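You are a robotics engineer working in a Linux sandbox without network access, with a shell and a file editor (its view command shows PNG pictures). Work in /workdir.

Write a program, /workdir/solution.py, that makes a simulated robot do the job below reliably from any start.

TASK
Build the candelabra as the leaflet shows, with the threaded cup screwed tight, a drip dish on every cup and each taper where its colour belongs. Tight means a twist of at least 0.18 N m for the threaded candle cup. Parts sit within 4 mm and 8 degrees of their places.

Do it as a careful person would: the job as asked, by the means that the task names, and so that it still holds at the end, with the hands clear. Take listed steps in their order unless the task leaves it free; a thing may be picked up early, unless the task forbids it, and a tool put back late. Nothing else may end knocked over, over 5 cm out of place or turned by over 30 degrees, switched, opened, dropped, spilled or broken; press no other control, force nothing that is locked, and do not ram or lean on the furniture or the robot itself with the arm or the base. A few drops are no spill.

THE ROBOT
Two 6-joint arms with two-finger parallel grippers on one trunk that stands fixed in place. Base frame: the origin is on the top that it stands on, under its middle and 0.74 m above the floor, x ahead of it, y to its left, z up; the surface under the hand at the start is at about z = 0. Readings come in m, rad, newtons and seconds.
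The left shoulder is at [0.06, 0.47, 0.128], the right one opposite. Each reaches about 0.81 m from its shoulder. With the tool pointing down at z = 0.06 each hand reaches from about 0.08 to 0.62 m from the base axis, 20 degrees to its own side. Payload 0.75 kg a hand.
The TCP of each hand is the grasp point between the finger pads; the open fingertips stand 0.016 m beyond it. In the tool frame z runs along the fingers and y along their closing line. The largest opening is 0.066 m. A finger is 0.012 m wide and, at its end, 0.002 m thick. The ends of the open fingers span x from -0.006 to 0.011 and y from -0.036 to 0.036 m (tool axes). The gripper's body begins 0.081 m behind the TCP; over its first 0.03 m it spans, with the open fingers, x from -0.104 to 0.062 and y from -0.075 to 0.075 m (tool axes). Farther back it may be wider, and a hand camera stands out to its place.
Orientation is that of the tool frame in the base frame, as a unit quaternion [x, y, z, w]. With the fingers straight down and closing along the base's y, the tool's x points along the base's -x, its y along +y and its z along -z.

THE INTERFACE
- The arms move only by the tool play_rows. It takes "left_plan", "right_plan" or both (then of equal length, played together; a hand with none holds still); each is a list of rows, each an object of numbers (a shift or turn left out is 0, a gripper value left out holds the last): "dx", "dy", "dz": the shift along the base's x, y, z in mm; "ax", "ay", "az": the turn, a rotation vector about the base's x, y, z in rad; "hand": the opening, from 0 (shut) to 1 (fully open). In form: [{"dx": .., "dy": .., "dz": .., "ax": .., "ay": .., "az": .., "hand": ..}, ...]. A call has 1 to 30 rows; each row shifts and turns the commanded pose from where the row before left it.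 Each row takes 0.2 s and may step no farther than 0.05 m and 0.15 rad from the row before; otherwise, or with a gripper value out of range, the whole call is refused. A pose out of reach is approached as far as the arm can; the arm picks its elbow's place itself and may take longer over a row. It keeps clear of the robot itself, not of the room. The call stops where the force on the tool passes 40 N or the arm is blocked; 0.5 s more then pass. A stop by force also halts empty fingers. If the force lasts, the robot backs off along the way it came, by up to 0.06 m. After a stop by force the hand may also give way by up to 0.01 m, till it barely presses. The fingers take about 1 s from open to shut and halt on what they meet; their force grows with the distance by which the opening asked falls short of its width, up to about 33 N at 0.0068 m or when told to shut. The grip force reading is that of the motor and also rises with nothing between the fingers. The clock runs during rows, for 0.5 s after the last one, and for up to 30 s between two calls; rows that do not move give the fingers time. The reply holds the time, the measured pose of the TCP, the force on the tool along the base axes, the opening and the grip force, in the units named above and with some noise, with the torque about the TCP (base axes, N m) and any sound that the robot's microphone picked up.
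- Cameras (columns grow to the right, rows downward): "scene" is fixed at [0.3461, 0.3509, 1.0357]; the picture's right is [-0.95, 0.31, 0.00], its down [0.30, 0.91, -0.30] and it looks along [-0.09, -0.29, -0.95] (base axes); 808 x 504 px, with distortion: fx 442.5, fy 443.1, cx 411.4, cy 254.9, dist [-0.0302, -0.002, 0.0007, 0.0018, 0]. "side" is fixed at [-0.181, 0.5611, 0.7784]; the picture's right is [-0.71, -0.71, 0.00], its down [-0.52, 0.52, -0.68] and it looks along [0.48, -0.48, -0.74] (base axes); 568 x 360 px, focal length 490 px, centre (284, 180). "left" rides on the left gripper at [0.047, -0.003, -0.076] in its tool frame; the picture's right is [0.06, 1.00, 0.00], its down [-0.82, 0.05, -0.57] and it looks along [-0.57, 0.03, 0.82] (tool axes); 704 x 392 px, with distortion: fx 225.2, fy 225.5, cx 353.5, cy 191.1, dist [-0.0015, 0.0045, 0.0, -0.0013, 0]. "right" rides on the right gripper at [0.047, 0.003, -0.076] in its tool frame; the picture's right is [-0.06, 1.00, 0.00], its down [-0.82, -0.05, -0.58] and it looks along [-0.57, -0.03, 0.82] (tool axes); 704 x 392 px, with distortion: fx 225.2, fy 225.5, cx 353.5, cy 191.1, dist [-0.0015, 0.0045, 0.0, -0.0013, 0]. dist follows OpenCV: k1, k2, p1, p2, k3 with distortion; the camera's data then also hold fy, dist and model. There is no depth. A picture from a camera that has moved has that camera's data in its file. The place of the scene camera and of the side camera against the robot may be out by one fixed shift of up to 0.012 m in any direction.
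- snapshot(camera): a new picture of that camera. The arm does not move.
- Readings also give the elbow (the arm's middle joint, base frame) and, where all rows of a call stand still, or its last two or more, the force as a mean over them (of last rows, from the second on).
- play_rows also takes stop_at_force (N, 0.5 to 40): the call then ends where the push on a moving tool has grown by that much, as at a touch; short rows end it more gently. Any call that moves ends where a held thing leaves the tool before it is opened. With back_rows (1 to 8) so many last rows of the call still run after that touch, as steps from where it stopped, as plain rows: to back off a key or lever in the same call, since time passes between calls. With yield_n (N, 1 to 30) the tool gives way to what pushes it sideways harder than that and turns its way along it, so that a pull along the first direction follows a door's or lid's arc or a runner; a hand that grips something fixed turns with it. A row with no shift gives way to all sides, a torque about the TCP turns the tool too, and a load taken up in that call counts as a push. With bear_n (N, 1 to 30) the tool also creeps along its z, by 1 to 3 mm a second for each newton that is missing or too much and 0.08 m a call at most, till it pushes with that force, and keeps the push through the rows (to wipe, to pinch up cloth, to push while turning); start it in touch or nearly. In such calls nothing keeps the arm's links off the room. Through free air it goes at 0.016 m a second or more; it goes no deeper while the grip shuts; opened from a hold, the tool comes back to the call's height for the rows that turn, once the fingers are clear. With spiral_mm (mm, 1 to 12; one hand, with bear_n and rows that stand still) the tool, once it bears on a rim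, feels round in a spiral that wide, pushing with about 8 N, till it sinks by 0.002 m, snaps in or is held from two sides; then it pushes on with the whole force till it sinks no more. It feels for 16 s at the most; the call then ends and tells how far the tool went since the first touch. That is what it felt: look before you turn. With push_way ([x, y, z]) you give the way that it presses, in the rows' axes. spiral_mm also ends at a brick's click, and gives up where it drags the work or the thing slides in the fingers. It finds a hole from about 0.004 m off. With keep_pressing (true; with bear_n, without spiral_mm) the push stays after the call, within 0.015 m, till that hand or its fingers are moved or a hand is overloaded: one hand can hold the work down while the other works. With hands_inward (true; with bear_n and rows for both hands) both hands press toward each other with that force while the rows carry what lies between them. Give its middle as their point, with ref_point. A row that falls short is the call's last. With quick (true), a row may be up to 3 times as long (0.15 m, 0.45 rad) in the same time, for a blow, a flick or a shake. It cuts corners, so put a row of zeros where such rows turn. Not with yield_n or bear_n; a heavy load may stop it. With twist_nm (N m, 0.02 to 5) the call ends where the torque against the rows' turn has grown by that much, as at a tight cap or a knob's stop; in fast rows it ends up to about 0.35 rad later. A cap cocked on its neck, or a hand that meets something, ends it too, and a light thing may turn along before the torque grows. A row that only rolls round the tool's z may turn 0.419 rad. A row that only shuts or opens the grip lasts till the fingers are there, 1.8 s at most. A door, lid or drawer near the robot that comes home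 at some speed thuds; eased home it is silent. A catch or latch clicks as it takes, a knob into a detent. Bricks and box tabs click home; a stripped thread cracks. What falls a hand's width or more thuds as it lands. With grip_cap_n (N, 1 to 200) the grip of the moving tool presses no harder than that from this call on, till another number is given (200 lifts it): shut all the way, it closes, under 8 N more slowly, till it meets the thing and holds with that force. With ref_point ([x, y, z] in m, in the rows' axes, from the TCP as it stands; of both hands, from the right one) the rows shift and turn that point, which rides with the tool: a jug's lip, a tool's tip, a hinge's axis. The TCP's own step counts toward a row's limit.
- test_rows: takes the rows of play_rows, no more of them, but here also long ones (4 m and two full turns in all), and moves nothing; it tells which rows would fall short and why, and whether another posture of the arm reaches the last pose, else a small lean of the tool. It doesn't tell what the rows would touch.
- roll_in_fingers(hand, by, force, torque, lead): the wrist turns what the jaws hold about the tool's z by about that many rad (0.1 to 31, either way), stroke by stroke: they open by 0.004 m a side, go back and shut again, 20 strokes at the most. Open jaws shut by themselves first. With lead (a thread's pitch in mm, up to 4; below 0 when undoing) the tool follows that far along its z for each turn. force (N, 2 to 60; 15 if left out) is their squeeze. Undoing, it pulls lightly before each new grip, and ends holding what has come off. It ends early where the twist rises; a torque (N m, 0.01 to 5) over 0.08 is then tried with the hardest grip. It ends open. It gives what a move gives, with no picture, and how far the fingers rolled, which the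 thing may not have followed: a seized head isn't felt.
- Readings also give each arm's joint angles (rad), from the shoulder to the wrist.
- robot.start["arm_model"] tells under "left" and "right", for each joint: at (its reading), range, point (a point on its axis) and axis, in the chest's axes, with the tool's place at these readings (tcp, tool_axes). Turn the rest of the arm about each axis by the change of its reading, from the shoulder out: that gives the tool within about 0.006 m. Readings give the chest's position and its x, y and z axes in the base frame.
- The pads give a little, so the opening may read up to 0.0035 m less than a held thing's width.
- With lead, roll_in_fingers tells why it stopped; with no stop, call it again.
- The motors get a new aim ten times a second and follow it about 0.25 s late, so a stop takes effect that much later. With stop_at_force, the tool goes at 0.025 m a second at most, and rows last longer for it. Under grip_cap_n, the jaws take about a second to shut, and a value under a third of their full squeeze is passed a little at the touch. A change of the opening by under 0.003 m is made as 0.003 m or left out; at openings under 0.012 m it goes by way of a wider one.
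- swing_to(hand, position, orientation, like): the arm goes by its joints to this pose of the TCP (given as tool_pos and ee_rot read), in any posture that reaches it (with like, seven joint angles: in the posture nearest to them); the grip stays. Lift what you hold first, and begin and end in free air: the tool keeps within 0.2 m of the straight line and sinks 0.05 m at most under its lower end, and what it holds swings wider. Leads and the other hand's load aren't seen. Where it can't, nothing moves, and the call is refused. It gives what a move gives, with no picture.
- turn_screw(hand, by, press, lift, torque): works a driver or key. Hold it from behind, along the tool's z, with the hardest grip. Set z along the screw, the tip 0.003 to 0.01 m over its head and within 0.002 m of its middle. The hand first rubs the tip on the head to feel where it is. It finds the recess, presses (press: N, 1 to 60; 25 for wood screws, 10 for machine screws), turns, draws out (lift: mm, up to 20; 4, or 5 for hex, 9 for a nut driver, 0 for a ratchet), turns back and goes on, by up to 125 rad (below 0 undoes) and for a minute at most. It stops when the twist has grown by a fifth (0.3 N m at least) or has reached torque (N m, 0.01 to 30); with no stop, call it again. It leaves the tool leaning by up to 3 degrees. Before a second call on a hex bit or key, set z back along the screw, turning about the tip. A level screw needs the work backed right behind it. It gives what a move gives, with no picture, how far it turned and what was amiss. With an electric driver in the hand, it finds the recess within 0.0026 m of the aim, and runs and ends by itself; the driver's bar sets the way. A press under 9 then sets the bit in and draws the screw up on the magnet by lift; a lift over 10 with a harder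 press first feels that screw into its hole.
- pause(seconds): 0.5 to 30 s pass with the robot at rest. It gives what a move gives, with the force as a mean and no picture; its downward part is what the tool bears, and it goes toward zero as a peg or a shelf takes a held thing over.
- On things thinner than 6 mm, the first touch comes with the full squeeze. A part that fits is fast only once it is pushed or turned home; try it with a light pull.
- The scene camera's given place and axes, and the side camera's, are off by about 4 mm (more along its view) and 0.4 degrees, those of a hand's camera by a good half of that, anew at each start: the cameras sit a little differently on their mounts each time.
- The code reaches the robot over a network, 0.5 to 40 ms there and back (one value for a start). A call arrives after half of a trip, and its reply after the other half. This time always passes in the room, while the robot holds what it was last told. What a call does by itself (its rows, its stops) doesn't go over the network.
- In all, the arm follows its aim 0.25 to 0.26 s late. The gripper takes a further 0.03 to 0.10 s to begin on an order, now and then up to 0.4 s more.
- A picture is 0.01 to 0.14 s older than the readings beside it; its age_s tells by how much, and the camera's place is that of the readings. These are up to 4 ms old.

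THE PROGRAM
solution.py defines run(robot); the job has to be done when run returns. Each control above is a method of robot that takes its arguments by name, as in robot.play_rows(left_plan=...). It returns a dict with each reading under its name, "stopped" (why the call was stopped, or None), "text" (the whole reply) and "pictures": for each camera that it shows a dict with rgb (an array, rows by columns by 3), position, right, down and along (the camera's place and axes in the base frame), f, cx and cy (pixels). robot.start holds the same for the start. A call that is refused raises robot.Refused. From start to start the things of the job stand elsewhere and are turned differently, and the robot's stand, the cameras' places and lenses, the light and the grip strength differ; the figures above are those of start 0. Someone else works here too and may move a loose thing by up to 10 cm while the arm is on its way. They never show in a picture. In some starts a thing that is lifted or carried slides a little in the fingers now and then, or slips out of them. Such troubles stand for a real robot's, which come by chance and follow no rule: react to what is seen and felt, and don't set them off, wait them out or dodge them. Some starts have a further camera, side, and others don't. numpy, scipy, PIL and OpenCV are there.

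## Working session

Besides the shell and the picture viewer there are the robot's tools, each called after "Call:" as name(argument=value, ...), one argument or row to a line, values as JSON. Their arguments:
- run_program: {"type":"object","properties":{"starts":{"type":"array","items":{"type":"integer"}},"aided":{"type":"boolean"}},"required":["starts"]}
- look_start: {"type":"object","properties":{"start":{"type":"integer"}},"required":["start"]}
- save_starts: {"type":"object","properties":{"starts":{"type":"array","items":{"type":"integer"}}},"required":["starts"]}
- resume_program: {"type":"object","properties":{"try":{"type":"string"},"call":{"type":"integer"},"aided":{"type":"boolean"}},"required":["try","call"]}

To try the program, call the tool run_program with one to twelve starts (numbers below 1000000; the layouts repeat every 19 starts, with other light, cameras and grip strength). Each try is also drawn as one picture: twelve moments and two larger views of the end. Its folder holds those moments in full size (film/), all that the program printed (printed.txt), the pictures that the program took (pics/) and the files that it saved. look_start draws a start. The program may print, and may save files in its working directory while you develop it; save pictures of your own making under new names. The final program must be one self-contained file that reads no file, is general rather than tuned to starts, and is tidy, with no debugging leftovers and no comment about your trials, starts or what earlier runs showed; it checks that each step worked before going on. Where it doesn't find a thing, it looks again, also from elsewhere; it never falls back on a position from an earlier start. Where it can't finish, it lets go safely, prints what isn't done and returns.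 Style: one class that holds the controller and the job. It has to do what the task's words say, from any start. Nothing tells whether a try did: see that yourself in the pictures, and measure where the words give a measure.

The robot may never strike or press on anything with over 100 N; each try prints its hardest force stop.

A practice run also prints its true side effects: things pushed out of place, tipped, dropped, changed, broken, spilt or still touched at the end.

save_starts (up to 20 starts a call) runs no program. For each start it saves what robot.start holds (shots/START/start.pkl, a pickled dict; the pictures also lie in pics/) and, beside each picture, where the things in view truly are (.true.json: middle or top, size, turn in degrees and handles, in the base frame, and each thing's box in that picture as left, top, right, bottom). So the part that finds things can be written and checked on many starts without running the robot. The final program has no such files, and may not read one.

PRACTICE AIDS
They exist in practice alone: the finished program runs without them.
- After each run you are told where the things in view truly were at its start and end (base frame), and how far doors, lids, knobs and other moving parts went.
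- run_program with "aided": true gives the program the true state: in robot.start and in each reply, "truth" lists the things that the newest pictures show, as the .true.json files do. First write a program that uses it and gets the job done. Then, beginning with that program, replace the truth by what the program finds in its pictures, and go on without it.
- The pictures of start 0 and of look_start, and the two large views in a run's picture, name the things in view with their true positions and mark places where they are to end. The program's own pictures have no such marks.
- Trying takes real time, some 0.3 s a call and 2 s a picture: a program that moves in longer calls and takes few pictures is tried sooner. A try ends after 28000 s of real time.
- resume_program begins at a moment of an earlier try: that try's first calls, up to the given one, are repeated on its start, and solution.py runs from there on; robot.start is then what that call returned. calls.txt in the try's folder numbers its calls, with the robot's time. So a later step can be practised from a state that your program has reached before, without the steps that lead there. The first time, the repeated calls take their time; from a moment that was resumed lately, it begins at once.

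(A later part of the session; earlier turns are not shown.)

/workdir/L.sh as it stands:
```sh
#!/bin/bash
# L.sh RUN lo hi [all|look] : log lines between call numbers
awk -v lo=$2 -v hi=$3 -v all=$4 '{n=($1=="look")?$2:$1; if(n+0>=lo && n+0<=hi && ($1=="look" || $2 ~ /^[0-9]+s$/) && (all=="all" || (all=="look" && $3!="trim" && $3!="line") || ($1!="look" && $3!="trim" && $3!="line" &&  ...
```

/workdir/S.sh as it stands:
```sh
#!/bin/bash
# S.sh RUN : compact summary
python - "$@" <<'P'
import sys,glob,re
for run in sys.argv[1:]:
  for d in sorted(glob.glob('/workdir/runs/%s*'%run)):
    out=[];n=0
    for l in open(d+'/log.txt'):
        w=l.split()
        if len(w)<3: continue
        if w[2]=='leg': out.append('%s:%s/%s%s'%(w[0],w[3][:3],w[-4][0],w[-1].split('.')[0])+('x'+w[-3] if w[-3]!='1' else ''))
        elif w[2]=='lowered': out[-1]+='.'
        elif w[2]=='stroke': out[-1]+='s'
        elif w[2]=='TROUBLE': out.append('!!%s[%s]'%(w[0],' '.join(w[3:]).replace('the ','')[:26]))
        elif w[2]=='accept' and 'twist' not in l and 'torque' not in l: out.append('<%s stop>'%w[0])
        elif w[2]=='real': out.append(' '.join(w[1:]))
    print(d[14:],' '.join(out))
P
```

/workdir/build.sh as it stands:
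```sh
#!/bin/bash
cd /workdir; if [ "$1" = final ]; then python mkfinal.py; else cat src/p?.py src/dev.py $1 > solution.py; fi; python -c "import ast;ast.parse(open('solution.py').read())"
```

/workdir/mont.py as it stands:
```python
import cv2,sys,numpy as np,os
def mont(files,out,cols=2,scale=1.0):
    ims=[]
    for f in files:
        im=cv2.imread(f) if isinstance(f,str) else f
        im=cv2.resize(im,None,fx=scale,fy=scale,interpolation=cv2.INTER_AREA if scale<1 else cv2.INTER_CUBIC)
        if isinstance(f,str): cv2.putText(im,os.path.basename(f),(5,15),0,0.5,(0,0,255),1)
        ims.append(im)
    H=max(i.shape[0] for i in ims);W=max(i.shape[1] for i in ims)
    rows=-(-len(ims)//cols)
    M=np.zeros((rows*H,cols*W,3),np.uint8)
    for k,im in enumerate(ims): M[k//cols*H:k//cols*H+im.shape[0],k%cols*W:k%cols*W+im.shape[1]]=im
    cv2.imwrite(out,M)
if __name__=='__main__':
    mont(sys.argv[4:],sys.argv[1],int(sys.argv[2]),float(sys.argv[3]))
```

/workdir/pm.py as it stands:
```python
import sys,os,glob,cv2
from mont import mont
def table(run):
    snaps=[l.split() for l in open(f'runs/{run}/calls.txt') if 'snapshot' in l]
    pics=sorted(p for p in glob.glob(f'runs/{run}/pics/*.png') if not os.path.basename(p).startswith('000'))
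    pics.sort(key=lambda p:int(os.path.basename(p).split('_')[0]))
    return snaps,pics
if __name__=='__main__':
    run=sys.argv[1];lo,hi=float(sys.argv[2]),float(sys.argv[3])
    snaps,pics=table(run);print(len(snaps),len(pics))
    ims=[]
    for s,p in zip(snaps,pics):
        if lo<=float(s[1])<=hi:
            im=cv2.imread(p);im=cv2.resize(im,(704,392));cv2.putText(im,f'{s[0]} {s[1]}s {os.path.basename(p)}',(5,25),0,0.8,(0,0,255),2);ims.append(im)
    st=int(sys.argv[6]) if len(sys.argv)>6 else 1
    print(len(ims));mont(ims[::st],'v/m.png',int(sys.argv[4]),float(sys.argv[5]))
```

```bash
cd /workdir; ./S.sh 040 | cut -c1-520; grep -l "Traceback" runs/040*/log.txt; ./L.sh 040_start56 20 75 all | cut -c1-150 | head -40
```

```text
040_start56 !!41[taper isn't where it was] 98:lon/l15. 142:bea/l27. 175:sho/l14. 204:col/l15. 230:cup/l36x2 251:cup/l0.sssssssss 330:dis/r14. 366:dis/r14 !!371[dish isn't where it was] 381:dis/r15. 415:dis/r14.. 455:dis/r15. 489:dis/r27. 520:tap/l26. 552:tap/r14. 592:tap/l26. 634:tap/r15. 671:tap/r14. 1174s real 2488 cpu 229
040_start57 35:lon/l14. 76:bea/l15 <87 stop> !!87[bead slipped out of finger] 99:bea/l27. 136:sho/l14. 165:col/l15. 190:cup/l34x2 210:cup/l0..sssssssss 295:dis/l27. 326:dis/r26. 368:dis/l27. 403:dis/r14. 437:dis/r26. 476:tap/r39.. 553:tap/r40. 583:tap/r39. 616:tap/r27. 656:tap/r14. 1052s real 2336 cpu 130
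040_start58 34:lon/l14. 80:bea/l39. 114:sho/l15. 144:col/l15. 169:cup/l9x3 189:cup/l57x2 211:cup/l0.sssssssss 287:dis/l40. 319:dis/r14. 350:dis/r39. 381:dis/l45. 414:dis/r39. 449:tap/r40. 482:tap/r40. 511:tap/r26.. 548:tap/r14. 580:tap/r14x2 600:tap/l15. 991s real 2185 cpu 127
040_start59 34:lon/l14. 74:bea/l15. 108:sho/l15. 142:col/l14. 166:cup/l10x3 186:cup/l46x2 207:cup/l0.sssssssss 283:dis/l15. 311:dis/r14. 347:dis/l15. 383:dis/r14. 414:dis/r27. 447:tap/l27x2 472:tap/r27. 514:tap/l40. 549:tap/r26.. 594:tap/r14. 622:tap/l14. 1021s real 2171 cpu 131
040_start60 61:lon/l15. 101:bea/l52. 137:sho/l15. 169:col/l15. 194:cup/l44x2 !!198[cup has moved] 201:cup/l45x2 223:cup/l0.sssssssss 305:dis/l15. 338:dis/r14. 376:dis/r39. 403:dis/r15. 432:dis/r26. 462:tap/r15x2 483:tap/r40. 517:tap/r39. 548:tap/r26. 582:tap/r14. 614:tap/r28x2 635:tap/l27. 1076s real 2403 cpu 172
040_start61 35:lon/l15. 75:bea/l15. 111:sho/l15. 141:col/l15. 168:cup/l44x2 188:cup/l0.sssssssss 264:dis/r14. 301:dis/l15. 334:dis/r26. 367:dis/r40. 405:dis/r46.. 453:tap/r39. 487:tap/r14x2 507:tap/l26. 553:tap/r26.. 607:tap/r14. 640:tap/r14x2 660:tap/l14. 1112s real 2486 cpu 161
 look 21 right: lea+97 foo+87 lon+88 sho+85 cup+81 bea+89 tap+73 tap+84 rac+76 dis+83 dis+94 dis+79
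23 58s CHK
 look 24 scene: foo!94 lon!91 sho!87 cup!67 bea!73 col!59 tap!92 tap!95 tap!100 tap!62 tap!90 dis!77 dis!80 dis!78 dis!82 dis!82
 look 28 left: foo+86 tap+91 tap+100 rac+66 dis+69 dis+67 dis+76 dis+84 dis+75 pos+87
34 85s CHK
 look 34 right: lea+65 foo+85 lon+89 sho+89 bea+100 col+89 tap+86 tap+93 tap+94 tap!3 rac+69 pos+77
 look 35 scene: foo!92 lon!93 sho!88 cup!66 bea!72 col!59 tap!25 tap!90 tap!100 tap!48 tap!79 dis!54 dis!80 dis!82 dis!81 dis!77
35 85s prospect [0.264, -0.045] 0.00 0.25 83.40
35 85s prospect [0.264, -0.045] 1.00 0.50 83.01
 look 41 left: lea+100 tap!24 dis+85 MISSING taper
41 119s TROUBLE the taper isn't where it was
44 123s CHK
 look 44 left: tap+94 tap+99 dis+62 dis+95 MISSING taper
 look 45 left: tap+91 tap+97 dis+71 dis+95 MISSING taper
 look 48 left: lea+100 dis+91 MISSING taper
 look 53 right: lea+82 sho+78 col+93 tap+73 MISSING taper
 look 56 scene: lea+100 foo+94 lon+91 sho+87 cup+67 bea+74 col+59 tap+91 tap+95 tap+100 tap+83 rac+67 dis+78 dis+80 dis+78 dis+78 dis+81 pos+76
 look 57 scene: foo!92 lon!91 sho!88 cup!68 bea!73 col!59 tap!96 tap!95 tap!100 tap!87 tap!100 dis!77 dis!80 dis!79 dis!84 dis!78
61 160s CHK
 look 61 left: foo+90 tap+87 tap+97 tap+99 tap+97 tap+100 rac+73 dis!52 dis+81 dis+88 dis+66 dis+62 pos+87
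 look 62 scene: foo!95 lon!79 sho!39 cup!53 bea!72 col!47 tap!100 tap!45 tap!13 tap!100 tap!100 dis!78 dis!80 dis!77 dis!84 dis!78
62 160s prospect [0.264, -0.045] 0.00 15.00 0
62 160s prospect [0.264, -0.045] 1.00 0.25 78.37
 look 65 left: cup+62 bea+95 dis!76 dis+64
68 185s CHK
 look 68 left: foo+71 lon+77 sho+73 cup+73 bea+77 tap+100 rac+59 dis+55 dis+85 pos+71
 look 69 scene: foo!94 lon!89 sho!88 cup!44 bea!78 col!61 tap!87 tap!90 tap!100 tap!87 tap!100 dis!77 dis!80 dis!78 dis!83 dis!82
69 185s prospect [0.265, -0.045] 0.00 15.00 0
69 185s prospect [0.265, -0.045] 1.00 0.50 76.80
72 203s CHK
 look 72 left: lea+100 foo+85 tap+100 tap+95 tap+94 tap+90 tap+100 rac+77 dis+79 dis+73 dis+57 pos+85
 look 73 scene: foo!95 lon!90 sho!71 cup!51 bea!74 col!2 tap!96 tap!90 tap!91 tap!100 tap!100 dis!78 dis!80 dis!78 dis!83 dis!81
73 203s prospect [0.265, -0.045] 0.00 15.00 0
73 203s prospect [0.265, -0.045] 1.00 0.50 76.50
73 203s prospect [0.265, -0.045] 0.00 15.00 0
73 203s prospect [0.265, -0.045] 1.00 0.50 75.37
73 203s prospect [0.265, -0.045] 0.00 15.00 0
73 203s prospect [0.265, -0.045] 1.00 0.50 76.04
73 203s prospect [0.245, -0.011] 0.00 0.00 70.50
73 203s prospect [0.245, -0.011] 1.00 2.25 73.83
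```

```bash
cd /workdir; ./build.sh final; cp solution.py final_041.py; wc -l solution.py; awk 'length>120' solution.py | wc -l; grep -n "note\|pickle\|open(\|truth" solution.py; head -8 solution.py
```

```text
2106 lines; long: []
2106 solution.py
0
"""Builds the candelabra of the leaflet with a two-armed robot.

The parts are found by their colour and outline, and their known shapes are then fitted to the edges
in the pictures.  One Kalman filter holds the poses of the parts together with the errors of the arms
and cameras, so that a hand can be steered by what its own camera sees.
"""
from functools import lru_cache
from itertools import chain, islice
```

Call:
run_program(
  starts=[112,113,114,115,116,117,118,119,120,121,122,123],
  aided=false,
)

```text
start 112: the program ran to its end; ended at 1180 s after 703 calls; force stops 0; side effects: none; picture: runs/041_start112/film.png
truly, at the start (base frame, m): candelabra foot middle [0.172, 0.038, 0.085], turned -174.0 degrees; long candelabra arm middle [0.418, 0.381, 0.023], turned -88.0 degrees; china bead middle [0.274, 0.372, 0.012], turned -156.0 degrees; short candelabra arm middle [0.224, 0.223, 0.023], turned 30.0 degrees; china collar middle [0.352, 0.106, 0.005], turned 109.0 degrees; drip dish middle [0.059, -0.212, 0.006], turned -144.0 degrees; blue taper middle [0.365, 0.011, 0.068], turned 1.0 degrees; drip dish middle [0.071, -0.111, 0.006], turned 8.0 degrees; blue taper middle [0.367, -0.145, 0.068], turned 1.0 degrees; drip dish middle [0.49, -0.185, 0.006], turned 80.0 degrees; pink taper middle [0.368, -0.197, 0.068], turned 1.0 degrees; drip dish middle [0.185, -0.136, 0.006], turned -30.0 degrees; pink taper middle [0.366, -0.041, 0.068], turned 1.0 degrees; drip dish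 middle [0.386, -0.287, 0.006], turned -26.0 degrees; cream taper middle [0.367, -0.093, 0.068], turned 1.0 degrees; threaded candle cup middle [0.398, 0.196, 0.019], turned -146.0 degrees
truly, at the end (base frame, m): candelabra foot middle [0.21, 0.038, 0.085], turned -175.0 degrees; long candelabra arm middle [0.211, 0.038, 0.111], turned 95.0 degrees; china bead middle [0.21, 0.039, 0.118], turned -161.0 degrees; short candelabra arm middle [0.21, 0.038, 0.153], turned 5.0 degrees; china collar middle [0.21, 0.039, 0.153], turned 64.0 degrees; drip dish middle [0.13, 0.031, 0.155], turned -149.0 degrees; blue taper middle [0.202, 0.148, 0.172], turned 56.0 degrees; drip dish middle [0.211, 0.037, 0.183], turned -37.0 degrees; blue taper middle [0.219, -0.072, 0.172], turned 46.0 degrees; drip dish middle [0.219, -0.072, 0.114], turned 155.0 degrees; pink taper middle [0.29, 0.045, 0.214], turned 25.0 degrees; drip dish middle [0.289, 0.045, 0.155], turned -22.0 degrees; pink taper middle [0.13, 0.031, 0.214], turned -54.0 degrees; drip dish middle [0.203, 0.149, 0.114], turned -89.0 degrees; cream taper middle [0.21, 0.038, 0.242], turned 106.0 degrees; threaded candle cup middle [0.21, 0.038, 0.181], turned -16.0 degrees
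Trouble: the dish isn't where it was.
The candelabra is built.

start 113: the program ran to its end; ended at 1039 s after 688 calls; force stops 0; side effects: none; picture: runs/041_start113/film.png
truly, at the start (base frame, m): candelabra foot middle [0.268, -0.042, 0.085], turned 0.0 degrees; long candelabra arm middle [0.246, 0.279, 0.023], turned -96.0 degrees; china bead middle [0.179, 0.088, 0.012], turned -139.0 degrees; short candelabra arm middle [0.315, 0.285, 0.023], turned -90.0 degrees; china collar middle [0.404, 0.284, 0.005], turned 65.0 degrees; drip dish middle [0.171, -0.181, 0.006], turned -120.0 degrees; blue taper middle [0.419, 0.058, 0.068], turned -8.0 degrees; drip dish middle [0.21, -0.379, 0.006], turned 20.0 degrees; blue taper middle [0.396, -0.096, 0.068], turned -8.0 degrees; drip dish middle [0.164, -0.276, 0.006], turned -98.0 degrees; pink taper middle [0.389, -0.148, 0.068], turned -8.0 degrees; drip dish middle [0.563, -0.117, 0.006], turned -160.0 degrees; pink taper middle [0.412, 0.007, 0.068], turned -8.0 degrees; drip dish middle [0.406, -0.289, 0.006], turned -157.0 degrees; cream taper middle [0.404, -0.045, 0.068], turned -8.0 degrees; threaded candle cup middle [0.125, 0.214, 0.019], turned 102.0 degrees
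truly, at the end (base frame, m): candelabra foot middle [0.268, -0.041, 0.085], turned 0.0 degrees; long candelabra arm middle [0.268, -0.041, 0.111], turned -90.0 degrees; china bead middle [0.268, -0.04, 0.118], turned -138.0 degrees; short candelabra arm middle [0.267, -0.041, 0.153], turned -180.0 degrees; china collar middle [0.268, -0.04, 0.153], turned 25.0 degrees; drip dish middle [0.347, -0.04, 0.155], turned -173.0 degrees; blue taper middle [0.268, 0.07, 0.172], turned -39.0 degrees; drip dish middle [0.267, -0.042, 0.183], turned -171.0 degrees; blue taper middle [0.267, -0.151, 0.172], turned -19.0 degrees; drip dish middle [0.188, -0.042, 0.155], turned -100.0 degrees; pink taper middle [0.188, -0.042, 0.214], turned 31.0 degrees; drip dish middle [0.267, -0.15, 0.114], turned -131.0 degrees; pink taper middle [0.347, -0.04, 0.214], turned 19.0 degrees; drip dish middle [0.268, 0.07, 0.114], turned -156.0 degrees; cream taper middle [0.267, -0.042, 0.242], turned -68.0 degrees; threaded candle cup middle [0.268, -0.041, 0.181], turned 33.0 degrees
The candelabra is built.

start 114: the program ran to its end; ended at 999 s after 651 calls; force stops 0; side effects: none; picture: runs/041_start114/film.png
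truly, at the start (base frame, m): candelabra foot middle [0.247, 0.074, 0.085], turned 178.0 degrees; long candelabra arm middle [0.21, 0.311, 0.023], turned 92.0 degrees; china bead middle [0.28, -0.084, 0.012], turned 81.0 degrees; short candelabra arm middle [0.311, 0.356, 0.023], turned 103.0 degrees; china collar middle [0.414, 0.423, 0.005], turned 61.0 degrees; drip dish middle [0.221, -0.255, 0.006], turned -142.0 degrees; blue taper middle [0.412, -0.07, 0.068], turned 1.0 degrees; drip dish middle [0.523, -0.263, 0.006], turned 21.0 degrees; blue taper middle [0.414, -0.226, 0.068], turned 1.0 degrees; drip dish middle [0.318, -0.284, 0.006], turned 135.0 degrees; pink taper middle [0.414, -0.278, 0.068], turned 1.0 degrees; drip dish middle [0.434, 0.024, 0.006], turned 142.0 degrees; pink taper middle [0.413, -0.122, 0.068], turned 1.0 degrees; drip dish middle [0.24, -0.166, 0.006], turned 106.0 degrees; cream taper middle [0.413, -0.174, 0.068], turned 1.0 degrees; threaded candle cup middle [0.404, 0.301, 0.019], turned 146.0 degrees
truly, at the end (base frame, m): candelabra foot middle [0.24, 0.074, 0.085], turned 171.0 degrees; long candelabra arm middle [0.24, 0.074, 0.111], turned 172.0 degrees; china bead middle [0.24, 0.074, 0.118], turned 103.0 degrees; short candelabra arm middle [0.24, 0.074, 0.153], turned 81.0 degrees; china collar middle [0.241, 0.074, 0.153], turned -28.0 degrees; drip dish middle [0.24, 0.074, 0.183], turned 179.0 degrees; blue taper middle [0.131, 0.089, 0.172], turned -6.0 degrees; drip dish middle [0.349, 0.058, 0.114], turned 42.0 degrees; blue taper middle [0.349, 0.057, 0.172], turned 77.0 degrees; drip dish middle [0.228, -0.006, 0.155], turned 176.0 degrees; pink taper middle [0.253, 0.152, 0.214], turned -9.0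 degrees; drip dish middle [0.13, 0.089, 0.113], turned 135.0 degrees; pink taper middle [0.228, -0.006, 0.214], turned 51.0 degrees; drip dish middle [0.253, 0.152, 0.155], turned 158.0 degrees; cream taper middle [0.241, 0.074, 0.242], turned 103.0 degrees; threaded candle cup middle [0.24, 0.074, 0.181], turned 2.0 degrees
The candelabra is built.

start 115: the program ran to its end; ended at 1265 s after 844 calls; force stops 0; side effects: none; picture: runs/041_start115/film.png
truly, at the start (base frame, m): candelabra foot middle [0.329, 0.085, 0.085], turned 166.0 degrees; long candelabra arm middle [0.148, 0.156, 0.023], turned -70.0 degrees; china bead middle [0.384, 0.24, 0.012], turned 70.0 degrees; short candelabra arm middle [0.285, 0.288, 0.023], turned -103.0 degrees; china collar middle [0.481, 0.3, 0.005], turned 172.0 degrees; drip dish middle [0.21, -0.204, 0.006], turned 17.0 degrees; blue taper middle [0.42, -0.071, 0.068], turned 0.0 degrees; drip dish middle [0.512, -0.146, 0.006], turned 61.0 degrees; blue taper middle [0.42, -0.227, 0.068], turned 0.0 degrees; drip dish middle [0.185, -0.343, 0.006], turned 174.0 degrees; pink taper middle [0.42, -0.279, 0.068], turned 0.0 degrees; drip dish middle [0.468, 0.029, 0.006], turned -63.0 degrees; pink taper middle [0.42, -0.123, 0.068], turned 0.0 degrees; drip dish middle [0.283, -0.095, 0.006], turned 112.0 degrees; cream taper middle [0.42, -0.175, 0.068], turned 0.0 degrees; threaded candle cup middle [0.47, 0.141, 0.019], turned 139.0 degrees
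truly, at the end (base frame, m): candelabra foot middle [0.323, 0.086, 0.085], turned 161.0 degrees; long candelabra arm middle [0.323, 0.086, 0.111], turned -109.0 degrees; china bead middle [0.323, 0.087, 0.118], turned 101.0 degrees; short candelabra arm middle [0.323, 0.087, 0.153], turned 161.0 degrees; china collar middle [0.322, 0.087, 0.153], turned 121.0 degrees; drip dish middle [0.358, 0.189, 0.114], turned 26.0 degrees; blue taper middle [0.357, 0.19, 0.172], turned 102.0 degrees; drip dish middle [0.399, 0.06, 0.155], turned 43.0 degrees; blue taper middle [0.288, -0.019, 0.172], turned 30.0 degrees; drip dish middle [0.324, 0.086, 0.183], turned 94.0 degrees; pink taper middle [0.247, 0.112, 0.214], turned -21.0 degrees; drip dish middle [0.248, 0.112, 0.155], turned -7.0 degrees; pink taper middle [0.399, 0.06, 0.214], turned 60.0 degrees; drip dish middle [0.288, -0.019, 0.114], turned 62.0 degrees; cream taper middle [0.323, 0.086, 0.242], turned 69.0 degrees; threaded candle cup middle [0.323, 0.086, 0.181], turned 76.0 degrees
Trouble: the cup slipped out of the fingers.
Trouble: the cup slipped out of the fingers.
The candelabra is built.

start 116: the program ran to its end; ended at 1067 s after 667 calls; force stops 0; side effects: none; picture: runs/041_start116/film.png
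truly, at the start (base frame, m): candelabra foot middle [0.279, 0.058, 0.085], turned 9.0 degrees; long candelabra arm middle [0.303, 0.345, 0.023], turned -4.0 degrees; china bead middle [0.118, 0.264, 0.012], turned -80.0 degrees; short candelabra arm middle [0.411, 0.15, 0.023], turned -92.0 degrees; china collar middle [0.321, 0.477, 0.005], turned -28.0 degrees; drip dish middle [0.333, 0.229, 0.006], turned 40.0 degrees; blue taper middle [0.419, -0.035, 0.068], turned -4.0 degrees; drip dish middle [0.049, -0.13, 0.006], turned 162.0 degrees; blue taper middle [0.407, -0.191, 0.068], turned -4.0 degrees; drip dish middle [0.251, -0.178, 0.006], turned -34.0 degrees; pink taper middle [0.403, -0.243, 0.068], turned -4.0 degrees; drip dish middle [0.249, -0.307, 0.006], turned 11.0 degrees; pink taper middle [0.415, -0.087, 0.068], turned -4.0 degrees; drip dish middle [0.153, -0.081, 0.006], turned 87.0 degrees; cream taper middle [0.411, -0.139, 0.068], turned -4.0 degrees; threaded candle cup middle [0.163, 0.175, 0.019], turned -165.0 degrees
truly, at the end (base frame, m): candelabra foot middle [0.279, 0.058, 0.085], turned 9.0 degrees; long candelabra arm middle [0.279, 0.057, 0.111], turned -171.0 degrees; china bead middle [0.28, 0.058, 0.118], turned -16.0 degrees; short candelabra arm middle [0.279, 0.057, 0.153], turned -81.0 degrees; china collar middle [0.279, 0.058, 0.153], turned -48.0 degrees; drip dish middle [0.387, 0.073, 0.113], turned 78.0 degrees; blue taper middle [0.17, 0.041, 0.172], turned 35.0 degrees; drip dish middle [0.279, 0.057, 0.183], turned 83.0 degrees; blue taper middle [0.388, 0.074, 0.172], turned 94.0 degrees; drip dish middle [0.171, 0.041, 0.114], turned 64.0 degrees; pink taper middle [0.291, -0.022, 0.214], turned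 36.0 degrees; drip dish middle [0.291, -0.021, 0.155], turned -31.0 degrees; pink taper middle [0.267, 0.137, 0.214], turned 145.0 degrees; drip dish middle [0.266, 0.136, 0.155], turned -165.0 degrees; cream taper middle [0.279, 0.058, 0.242], turned 83.0 degrees; threaded candle cup middle [0.279, 0.058, 0.181], turned -176.0 degrees
Trouble: something is in the left hand's way.
The candelabra is built.

start 117: the program ran to its end; ended at 1246 s after 799 calls; force stops 0; side effects: none; picture: runs/041_start117/film.png
truly, at the start (base frame, m): candelabra foot middle [0.297, 0.002, 0.085], turned 3.0 degrees; long candelabra arm middle [0.179, 0.248, 0.023], turned 90.0 degrees; china bead middle [0.28, 0.169, 0.012], turned 37.0 degrees; short candelabra arm middle [0.285, 0.327, 0.023], turned 58.0 degrees; china collar middle [0.421, 0.433, 0.005], turned 78.0 degrees; drip dish middle [0.48, 0.027, 0.006], turned 74.0 degrees; blue taper middle [0.42, -0.071, 0.068], turned 0.0 degrees; drip dish middle [0.312, -0.201, 0.006], turned -159.0 degrees; blue taper middle [0.42, -0.227, 0.068], turned 0.0 degrees; drip dish middle [0.594, -0.148, 0.006], turned -112.0 degrees; pink taper middle [0.42, -0.279, 0.068], turned 0.0 degrees; drip dish middle [0.143, -0.089, 0.006], turned -4.0 degrees; pink taper middle [0.42, -0.123, 0.068], turned 0.0 degrees; drip dish middle [0.508, -0.122, 0.006], turned 144.0 degrees; cream taper middle [0.42, -0.175, 0.068], turned 0.0 degrees; threaded candle cup middle [0.412, 0.289, 0.019], turned 72.0 degrees
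truly, at the end (base frame, m): candelabra foot middle [0.279, 0.041, 0.085], turned -2.0 degrees; long candelabra arm middle [0.279, 0.041, 0.111], turned 89.0 degrees; china bead middle [0.279, 0.041, 0.118], turned 56.0 degrees; short candelabra arm middle [0.278, 0.041, 0.153], turned -1.0 degrees; china collar middle [0.278, 0.041, 0.153], turned 65.0 degrees; drip dish middle [0.281, 0.151, 0.113], turned 44.0 degrees; blue taper middle [0.28, 0.152, 0.172], turned 89.0 degrees; drip dish middle [0.277, -0.069, 0.114], turned -160.0 degrees; blue taper middle [0.277, -0.069, 0.172], turned 39.0 degrees; drip dish middle [0.359, 0.039, 0.155], turned -64.0 degrees; pink taper middle [0.358, 0.04, 0.214], turned -1.0 degrees; drip dish middle [0.199, 0.043, 0.155], turned -14.0 degrees; pink taper middle [0.198, 0.044, 0.214], turned 59.0 degrees; drip dish middle [0.278, 0.04, 0.183], turned 124.0 degrees; cream taper middle [0.279, 0.041, 0.242], turned 88.0 degrees; threaded candle cup middle [0.279, 0.041, 0.181], turned -23.0 degrees
Trouble: the cup has moved.
The candelabra is built.

start 118: the program ran to its end; ended at 1093 s after 657 calls; force stops 0; side effects: none; picture: runs/041_start118/film.png
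truly, at the start (base frame, m): candelabra foot middle [0.31, 0.072, 0.085], turned -87.0 degrees; long candelabra arm middle [0.122, 0.243, 0.023], turned 165.0 degrees; china bead middle [0.463, 0.358, 0.012], turned -12.0 degrees; short candelabra arm middle [0.299, 0.264, 0.023], turned -94.0 degrees; china collar middle [0.474, 0.179, 0.005], turned -142.0 degrees; drip dish middle [0.296, -0.057, 0.006], turned -166.0 degrees; blue taper middle [0.455, -0.047, 0.068], turned 11.0 degrees; drip dish middle [0.154, 0.137, 0.006], turned 90.0 degrees; blue taper middle [0.486, -0.2, 0.068], turned 11.0 degrees; drip dish middle [0.117, 0.044, 0.006], turned 44.0 degrees; pink taper middle [0.496, -0.251, 0.068], turned 11.0 degrees; drip dish middle [0.24, -0.268, 0.006], turned -113.0 degrees; pink taper middle [0.465, -0.098, 0.068], turned 11.0 degrees; drip dish middle [0.325, -0.313, 0.006], turned 27.0 degrees; cream taper middle [0.476, -0.149, 0.068], turned 11.0 degrees; threaded candle cup middle [0.395, 0.295, 0.019], turned 0.0 degrees
truly, at the end (base frame, m): candelabra foot middle [0.31, 0.072, 0.085], turned -87.0 degrees; long candelabra arm middle [0.31, 0.072, 0.111], turned -177.0 degrees; china bead middle [0.31, 0.073, 0.118], turned -29.0 degrees; short candelabra arm middle [0.31, 0.072, 0.153], turned -87.0 degrees; china collar middle [0.309, 0.072, 0.153], turned -171.0 degrees; drip dish middle [0.309, 0.073, 0.183], turned -172.0 degrees; blue taper middle [0.2, 0.067, 0.172], turned 134.0 degrees; drip dish middle [0.419, 0.078, 0.114], turned 163.0 degrees; blue taper middle [0.42, 0.078, 0.172], turned 95.0 degrees; drip dish middle [0.199, 0.067, 0.114], turned 26.0 degrees; pink taper middle [0.305, 0.153, 0.214], turned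 114.0 degrees; drip dish middle [0.315, -0.007, 0.155], turned -159.0 degrees; pink taper middle [0.315, -0.008, 0.214], turned 35.0 degrees; drip dish middle [0.304, 0.153, 0.155], turned 41.0 degrees; cream taper middle [0.31, 0.073, 0.242], turned 84.0 degrees; threaded candle cup middle [0.31, 0.072, 0.181], turned -19.0 degrees
The candelabra is built.

start 119: the program ran to its end; ended at 797 s after 478 calls; force stops 0; side effects: candelabra pan is still touched; picture: runs/041_start119/film.png
truly, at the start (base frame, m): candelabra foot middle [0.312, 0.121, 0.085], turned 85.0 degrees; long candelabra arm middle [0.386, 0.312, 0.023], turned -137.0 degrees; china bead middle [0.266, -0.072, 0.012], turned -129.0 degrees; short candelabra arm middle [0.105, 0.162, 0.023], turned -72.0 degrees; china collar middle [0.477, 0.035, 0.005], turned -153.0 degrees; drip dish middle [0.032, -0.132, 0.006], turned -20.0 degrees; blue taper middle [0.441, -0.047, 0.068], turned -6.0 degrees; drip dish middle [0.188, -0.125, 0.006], turned 172.0 degrees; blue taper middle [0.425, -0.202, 0.068], turned -6.0 degrees; drip dish middle [0.166, -0.298, 0.006], turned -159.0 degrees; pink taper middle [0.42, -0.254, 0.068], turned -6.0 degrees; drip dish middle [0.419, -0.427, 0.006], turned 169.0 degrees; pink taper middle [0.436, -0.098, 0.068], turned -6.0 degrees; drip dish middle [0.256, -0.205, 0.006], turned -72.0 degrees; cream taper middle [0.43, -0.15, 0.068], turned -6.0 degrees; threaded candle cup middle [0.431, 0.13, 0.019], turned -123.0 degrees
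truly, at the end (base frame, m): candelabra foot middle [0.228, 0.133, 0.085], turned 83.0 degrees; long candelabra arm middle [0.228, 0.133, 0.111], turned 83.0 degrees; china bead middle [0.228, 0.134, 0.118], turned -117.0 degrees; short candelabra arm middle [0.228, 0.133, 0.153], turned -7.0 degrees; china collar middle [0.228, 0.133, 0.153], turned -161.0 degrees; drip dish middle [0.23, -0.565, 0.27], turned 150.0 degrees; blue taper middle [0.441, -0.047, 0.068], turned -6.0 degrees; drip dish middle [0.24, 0.242, 0.114], turned -137.0 degrees; blue taper middle [0.425, -0.202, 0.068], turned -6.0 degrees; drip dish middle [0.166, -0.298, 0.006], turned -159.0 degrees; pink taper middle [0.42, -0.254, 0.068], turned -6.0 degrees; drip dish middle [0.216, 0.025, 0.113], turned -18.0 degrees; pink taper middle [0.436, -0.098, 0.068], turned -6.0 degrees; drip dish middle [0.148, 0.143, 0.155], turned -98.0 degrees; cream taper middle [0.43, -0.15, 0.068], turned -6.0 degrees; threaded candle cup middle [0.228, 0.133, 0.181], turned -66.0 degrees
Trouble: the foot isn't where it was.
Trouble: the fingers missed the cup.
Trouble: the dish has turned in the fingers.
Trouble: there is no room to set the dish down.
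Trouble: there is no room to set the dish down.
Trouble: there is no room to set the dish down.
Trouble: there is no room to set the dish down.
Trouble: there is no room to set the dish down.
Trouble: there is no room to set the dish down.
Trouble: there is no room to set the dish down.
Trouble: there is no room to set the dish down.
Trouble: there is no room to set the dish down.
Trouble: there is no room to set the dish down.
Trouble: there is no room to set the dish down.
Trouble: there is no room to set the dish down.
Trouble: there is no room to set the dish down.
Trouble: there is no room to set the dish down.
Trouble: there is no room to set the dish down.
Trouble: there is no room to set the dish down.
Trouble: there is no room to set the dish down.
Trouble: there is no room to set the dish down.
Trouble: there is no room to set the dish down.
Trouble: there is no room to set the dish down.
Trouble: there is no room to set the dish down.
Trouble: there is no room to set the dish down.
Not done: dish, dish, blue taper, blue taper, pink taper, pink taper, cream taper.

start 120: the program ran to its end; ended at 1502 s after 809 calls; force stops 0; side effects: none; picture: runs/041_start120/film.png
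truly, at the start (base frame, m): candelabra foot middle [0.314, -0.048, 0.085], turned 111.0 degrees; long candelabra arm middle [0.157, 0.255, 0.023], turned 60.0 degrees; china bead middle [0.457, 0.31, 0.012], turned 95.0 degrees; short candelabra arm middle [0.307, 0.213, 0.023], turned -104.0 degrees; china collar middle [0.441, 0.143, 0.005], turned 114.0 degrees; drip dish middle [0.312, -0.315, 0.006], turned -106.0 degrees; blue taper middle [0.448, -0.176, 0.068], turned 3.0 degrees; drip dish middle [0.162, -0.063, 0.006], turned 113.0 degrees; blue taper middle [0.456, -0.332, 0.068], turned 3.0 degrees; drip dish middle [0.424, -0.468, 0.006], turned 160.0 degrees; pink taper middle [0.458, -0.384, 0.068], turned 3.0 degrees; drip dish middle [0.227, -0.249, 0.006], turned -62.0 degrees; pink taper middle [0.45, -0.228, 0.068], turned 3.0 degrees; drip dish middle [0.475, -0.102, 0.006], turned -177.0 degrees; cream taper middle [0.453, -0.28, 0.068], turned 3.0 degrees; threaded candle cup middle [0.396, 0.227, 0.019], turned 99.0 degrees
truly, at the end (base frame, m): candelabra foot middle [0.315, -0.047, 0.085], turned 112.0 degrees; long candelabra arm middle [0.315, -0.047, 0.111], turned 112.0 degrees; china bead middle [0.314, -0.046, 0.118], turned 87.0 degrees; short candelabra arm middle [0.314, -0.047, 0.153], turned -158.0 degrees; china collar middle [0.314, -0.047, 0.153], turned 97.0 degrees; drip dish middle [0.356, -0.149, 0.114], turned -114.0 degrees; blue taper middle [0.448, -0.176, 0.068], turned 3.0 degrees; drip dish middle [0.162, -0.063, 0.006], turned 113.0 degrees; blue taper middle [0.456, -0.332, 0.068], turned 3.0 degrees; drip dish middle [0.274, 0.055, 0.114], turned -136.0 degrees; pink taper middle [0.458, -0.384,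 0.068], turned 3.0 degrees; drip dish middle [0.388, -0.017, 0.155], turned -29.0 degrees; pink taper middle [0.45, -0.228, 0.068], turned 3.0 degrees; drip dish middle [0.42, -0.102, 0.006], turned -174.0 degrees; cream taper middle [0.453, -0.28, 0.068], turned 3.0 degrees; threaded candle cup middle [0.315, -0.047, 0.181], turned -34.0 degrees
Trouble: the fingers missed the cup.
Trouble: the fingers missed the cup.
Trouble: the dish isn't where it was.
Trouble: the dish is out of sight.
Trouble: the dish is out of sight.
Trouble: the dish is out of sight.
Trouble: the dish is out of sight.
Trouble: the dish isn't where it was.
Trouble: the dish is out of sight.
Trouble: the dish is out of sight.
Trouble: the dish is out of sight.
Trouble: the dish is out of sight.
Trouble: the dish is out of sight.
Trouble: the dish is out of sight.
Trouble: the dish is out of sight.
Trouble: the dish is out of sight.
Trouble: the dish is out of sight.
Trouble: the dish is out of sight.
Trouble: the dish is out of sight.
Trouble: the dish is out of sight.
Trouble: the dish is out of sight.
Trouble: the dish is out of sight.
Not done: dish, dish, blue taper, blue taper, pink taper, pink taper, cream taper.

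start 121: the program ran to its end; ended at 1505 s after 868 calls; force stops 0; side effects: none; picture: runs/041_start121/film.png
truly, at the start (base frame, m): candelabra foot middle [0.229, 0.065, 0.085], turned 91.0 degrees; long candelabra arm middle [0.013, 0.217, 0.023], turned -65.0 degrees; china bead middle [0.086, -0.015, 0.012], turned 13.0 degrees; short candelabra arm middle [0.15, 0.278, 0.023], turned -109.0 degrees; china collar middle [0.337, 0.184, 0.005], turned -133.0 degrees; drip dish middle [0.133, -0.116, 0.006], turned -58.0 degrees; blue taper middle [0.383, -0.025, 0.068], turned 18.0 degrees; drip dish middle [0.174, -0.215, 0.006], turned 128.0 degrees; blue taper middle [0.43, -0.174, 0.068], turned 18.0 degrees; drip dish middle [0.236, -0.062, 0.006], turned 152.0 degrees; pink taper middle [0.446, -0.223, 0.068], turned 18.0 degrees; drip dish middle [0.313, -0.345, 0.006], turned -179.0 degrees; pink taper middle [0.399, -0.075, 0.068], turned 18.0 degrees; drip dish middle [0.374, 0.091, 0.006], turned -139.0 degrees; cream taper middle [0.414, -0.124, 0.068], turned 18.0 degrees; threaded candle cup middle [0.419, 0.47, 0.019], turned 153.0 degrees
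truly, at the end (base frame, m): candelabra foot middle [0.268, 0.067, 0.085], turned 92.0 degrees; long candelabra arm middle [0.268, 0.067, 0.111], turned 92.0 degrees; china bead middle [0.269, 0.067, 0.118], turned -24.0 degrees; short candelabra arm middle [0.268, 0.066, 0.153], turned 2.0 degrees; china collar middle [0.267, 0.066, 0.153], turned -61.0 degrees; drip dish middle [0.263, 0.177, 0.113], turned 24.0 degrees; blue taper middle [0.263, 0.177, 0.172], turned -20.0 degrees; drip dish middle [0.188, 0.063, 0.155], turned 98.0 degrees; blue taper middle [0.272, -0.044, 0.172], turned 60.0 degrees; drip dish middle [0.269, 0.068, 0.183], turned 164.0 degrees; pink taper middle [0.188, 0.064, 0.214], turned 20.0 degrees; drip dish middle [0.272, -0.043, 0.114], turned -63.0 degrees; pink taper middle [0.347, 0.069, 0.214], turned 10.0 degrees; drip dish middle [0.347, 0.069, 0.155], turned -127.0 degrees; cream taper middle [0.268, 0.067, 0.242], turned 89.0 degrees; threaded candle cup middle [0.268, 0.067, 0.181], turned -15.0 degrees
Trouble: the dish has moved.
Trouble: the right arm was stopped on its way.
Trouble: the right arm was stopped on its way.
The candelabra is built.

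start 122: the program ran to its end; ended at 1104 s after 694 calls; force stops 0; side effects: none; picture: runs/041_start122/film.png
truly, at the start (base frame, m): candelabra foot middle [0.174, 0.049, 0.085], turned -42.0 degrees; long candelabra arm middle [0.26, 0.363, 0.023], turned -93.0 degrees; china bead middle [0.11, 0.196, 0.012], turned 170.0 degrees; short candelabra arm middle [0.421, 0.324, 0.023], turned -99.0 degrees; china collar middle [0.339, 0.196, 0.005], turned -172.0 degrees; drip dish middle [0.561, -0.083, 0.006], turned 45.0 degrees; blue taper middle [0.425, -0.059, 0.068], turned -1.0 degrees; drip dish middle [0.22, -0.276, 0.006], turned -127.0 degrees; blue taper middle [0.421, -0.215, 0.068], turned -1.0 degrees; drip dish middle [0.279, -0.369, 0.006], turned -48.0 degrees; pink taper middle [0.42, -0.267, 0.068], turned -1.0 degrees; drip dish middle [0.32, -0.039, 0.006], turned -102.0 degrees; pink taper middle [0.424, -0.111, 0.068], turned -1.0 degrees; drip dish middle [0.384, 0.055, 0.006], turned -11.0 degrees; cream taper middle [0.423, -0.163, 0.068], turned -1.0 degrees; threaded candle cup middle [0.496, 0.246, 0.019], turned -8.0 degrees
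truly, at the end (base frame, m): candelabra foot middle [0.217, 0.049, 0.085], turned -42.0 degrees; long candelabra arm middle [0.216, 0.048, 0.111], turned 47.0 degrees; china bead middle [0.217, 0.049, 0.118], turned -150.0 degrees; short candelabra arm middle [0.217, 0.049, 0.153], turned 138.0 degrees; china collar middle [0.216, 0.049, 0.153], turned 175.0 degrees; drip dish middle [0.143, -0.032, 0.113], turned 117.0 degrees; blue taper middle [0.291, 0.129, 0.172], turned -2.0 degrees; drip dish middle [0.277, -0.006, 0.155], turned -150.0 degrees; blue taper middle [0.142, -0.032, 0.172], turned 66.0 degrees; drip dish middle [0.158, 0.101, 0.155], turned 60.0 degrees; pink taper middle [0.158, 0.102, 0.214], turned 15.0 degrees; drip dish middle [0.217, 0.049, 0.183], turned -73.0 degrees; pink taper middle [0.276, -0.006, 0.214], turned 26.0 degrees; drip dish middle [0.29, 0.129, 0.114], turned -13.0 degrees; cream taper middle [0.217, 0.049, 0.242], turned 106.0 degrees; threaded candle cup middle [0.217, 0.049, 0.181], turned 20.0 degrees
The candelabra is built.

start 123: the program ran to its end; ended at 1062 s after 678 calls; force stops 0; side effects: none; picture: runs/041_start123/film.png
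truly, at the start (base frame, m): candelabra foot middle [0.312, -0.057, 0.085], turned 85.0 degrees; long candelabra arm middle [0.125, 0.24, 0.023], turned -105.0 degrees; china bead middle [0.443, 0.061, 0.012], turned -31.0 degrees; short candelabra arm middle [0.419, 0.267, 0.023], turned -26.0 degrees; china collar middle [0.165, -0.083, 0.005], turned -9.0 degrees; drip dish middle [0.28, -0.31, 0.006], turned -173.0 degrees; blue taper middle [0.45, -0.187, 0.068], turned -2.0 degrees; drip dish middle [0.159, -0.216, 0.006], turned 90.0 degrees; blue taper middle [0.444, -0.343, 0.068], turned -2.0 degrees; drip dish middle [0.345, -0.219, 0.006], turned -126.0 degrees; pink taper middle [0.442, -0.395, 0.068], turned -2.0 degrees; drip dish middle [0.258, -0.432, 0.006], turned -172.0 degrees; pink taper middle [0.448, -0.239, 0.068], turned -2.0 degrees; drip dish middle [0.448, -0.046, 0.006], turned 82.0 degrees; cream taper middle [0.446, -0.291, 0.068], turned -2.0 degrees; threaded candle cup middle [0.116, 0.022, 0.019], turned -66.0 degrees
truly, at the end (base frame, m): candelabra foot middle [0.312, -0.056, 0.085], turned 85.0 degrees; long candelabra arm middle [0.312, -0.056, 0.111], turned -95.0 degrees; china bead middle [0.312, -0.057, 0.118], turned -20.0 degrees; short candelabra arm middle [0.311, -0.056, 0.153], turned -5.0 degrees; china collar middle [0.312, -0.056, 0.153], turned -72.0 degrees; drip dish middle [0.322, 0.054, 0.114], turned 153.0 degrees; blue taper middle [0.322, 0.053, 0.172], turned 92.0 degrees; drip dish middle [0.302, -0.165, 0.113], turned 19.0 degrees; blue taper middle [0.302, -0.166, 0.172], turned 31.0 degrees; drip dish middle [0.392, -0.063, 0.155], turned -68.0 degrees; pink taper middle [0.232, -0.049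, 0.214], turned 13.0 degrees; drip dish middle [0.233, -0.049, 0.155], turned 63.0 degrees; pink taper middle [0.391, -0.063, 0.214], turned 91.0 degrees; drip dish middle [0.311, -0.057, 0.183], turned 106.0 degrees; cream taper middle [0.311, -0.057, 0.242], turned -18.0 degrees; threaded candle cup middle [0.312, -0.056, 0.181], turned -36.0 degrees
The candelabra is built.
```

```bash
cd /workdir; python pm.py 041_start119 700 800 5 0.45 1; cp v/m.png v/m1.png; python pm.py 041_start120 800 1150 6 0.38 1; cp v/m.png v/m2.png
```

```text
145 145
35
257 257
63
```

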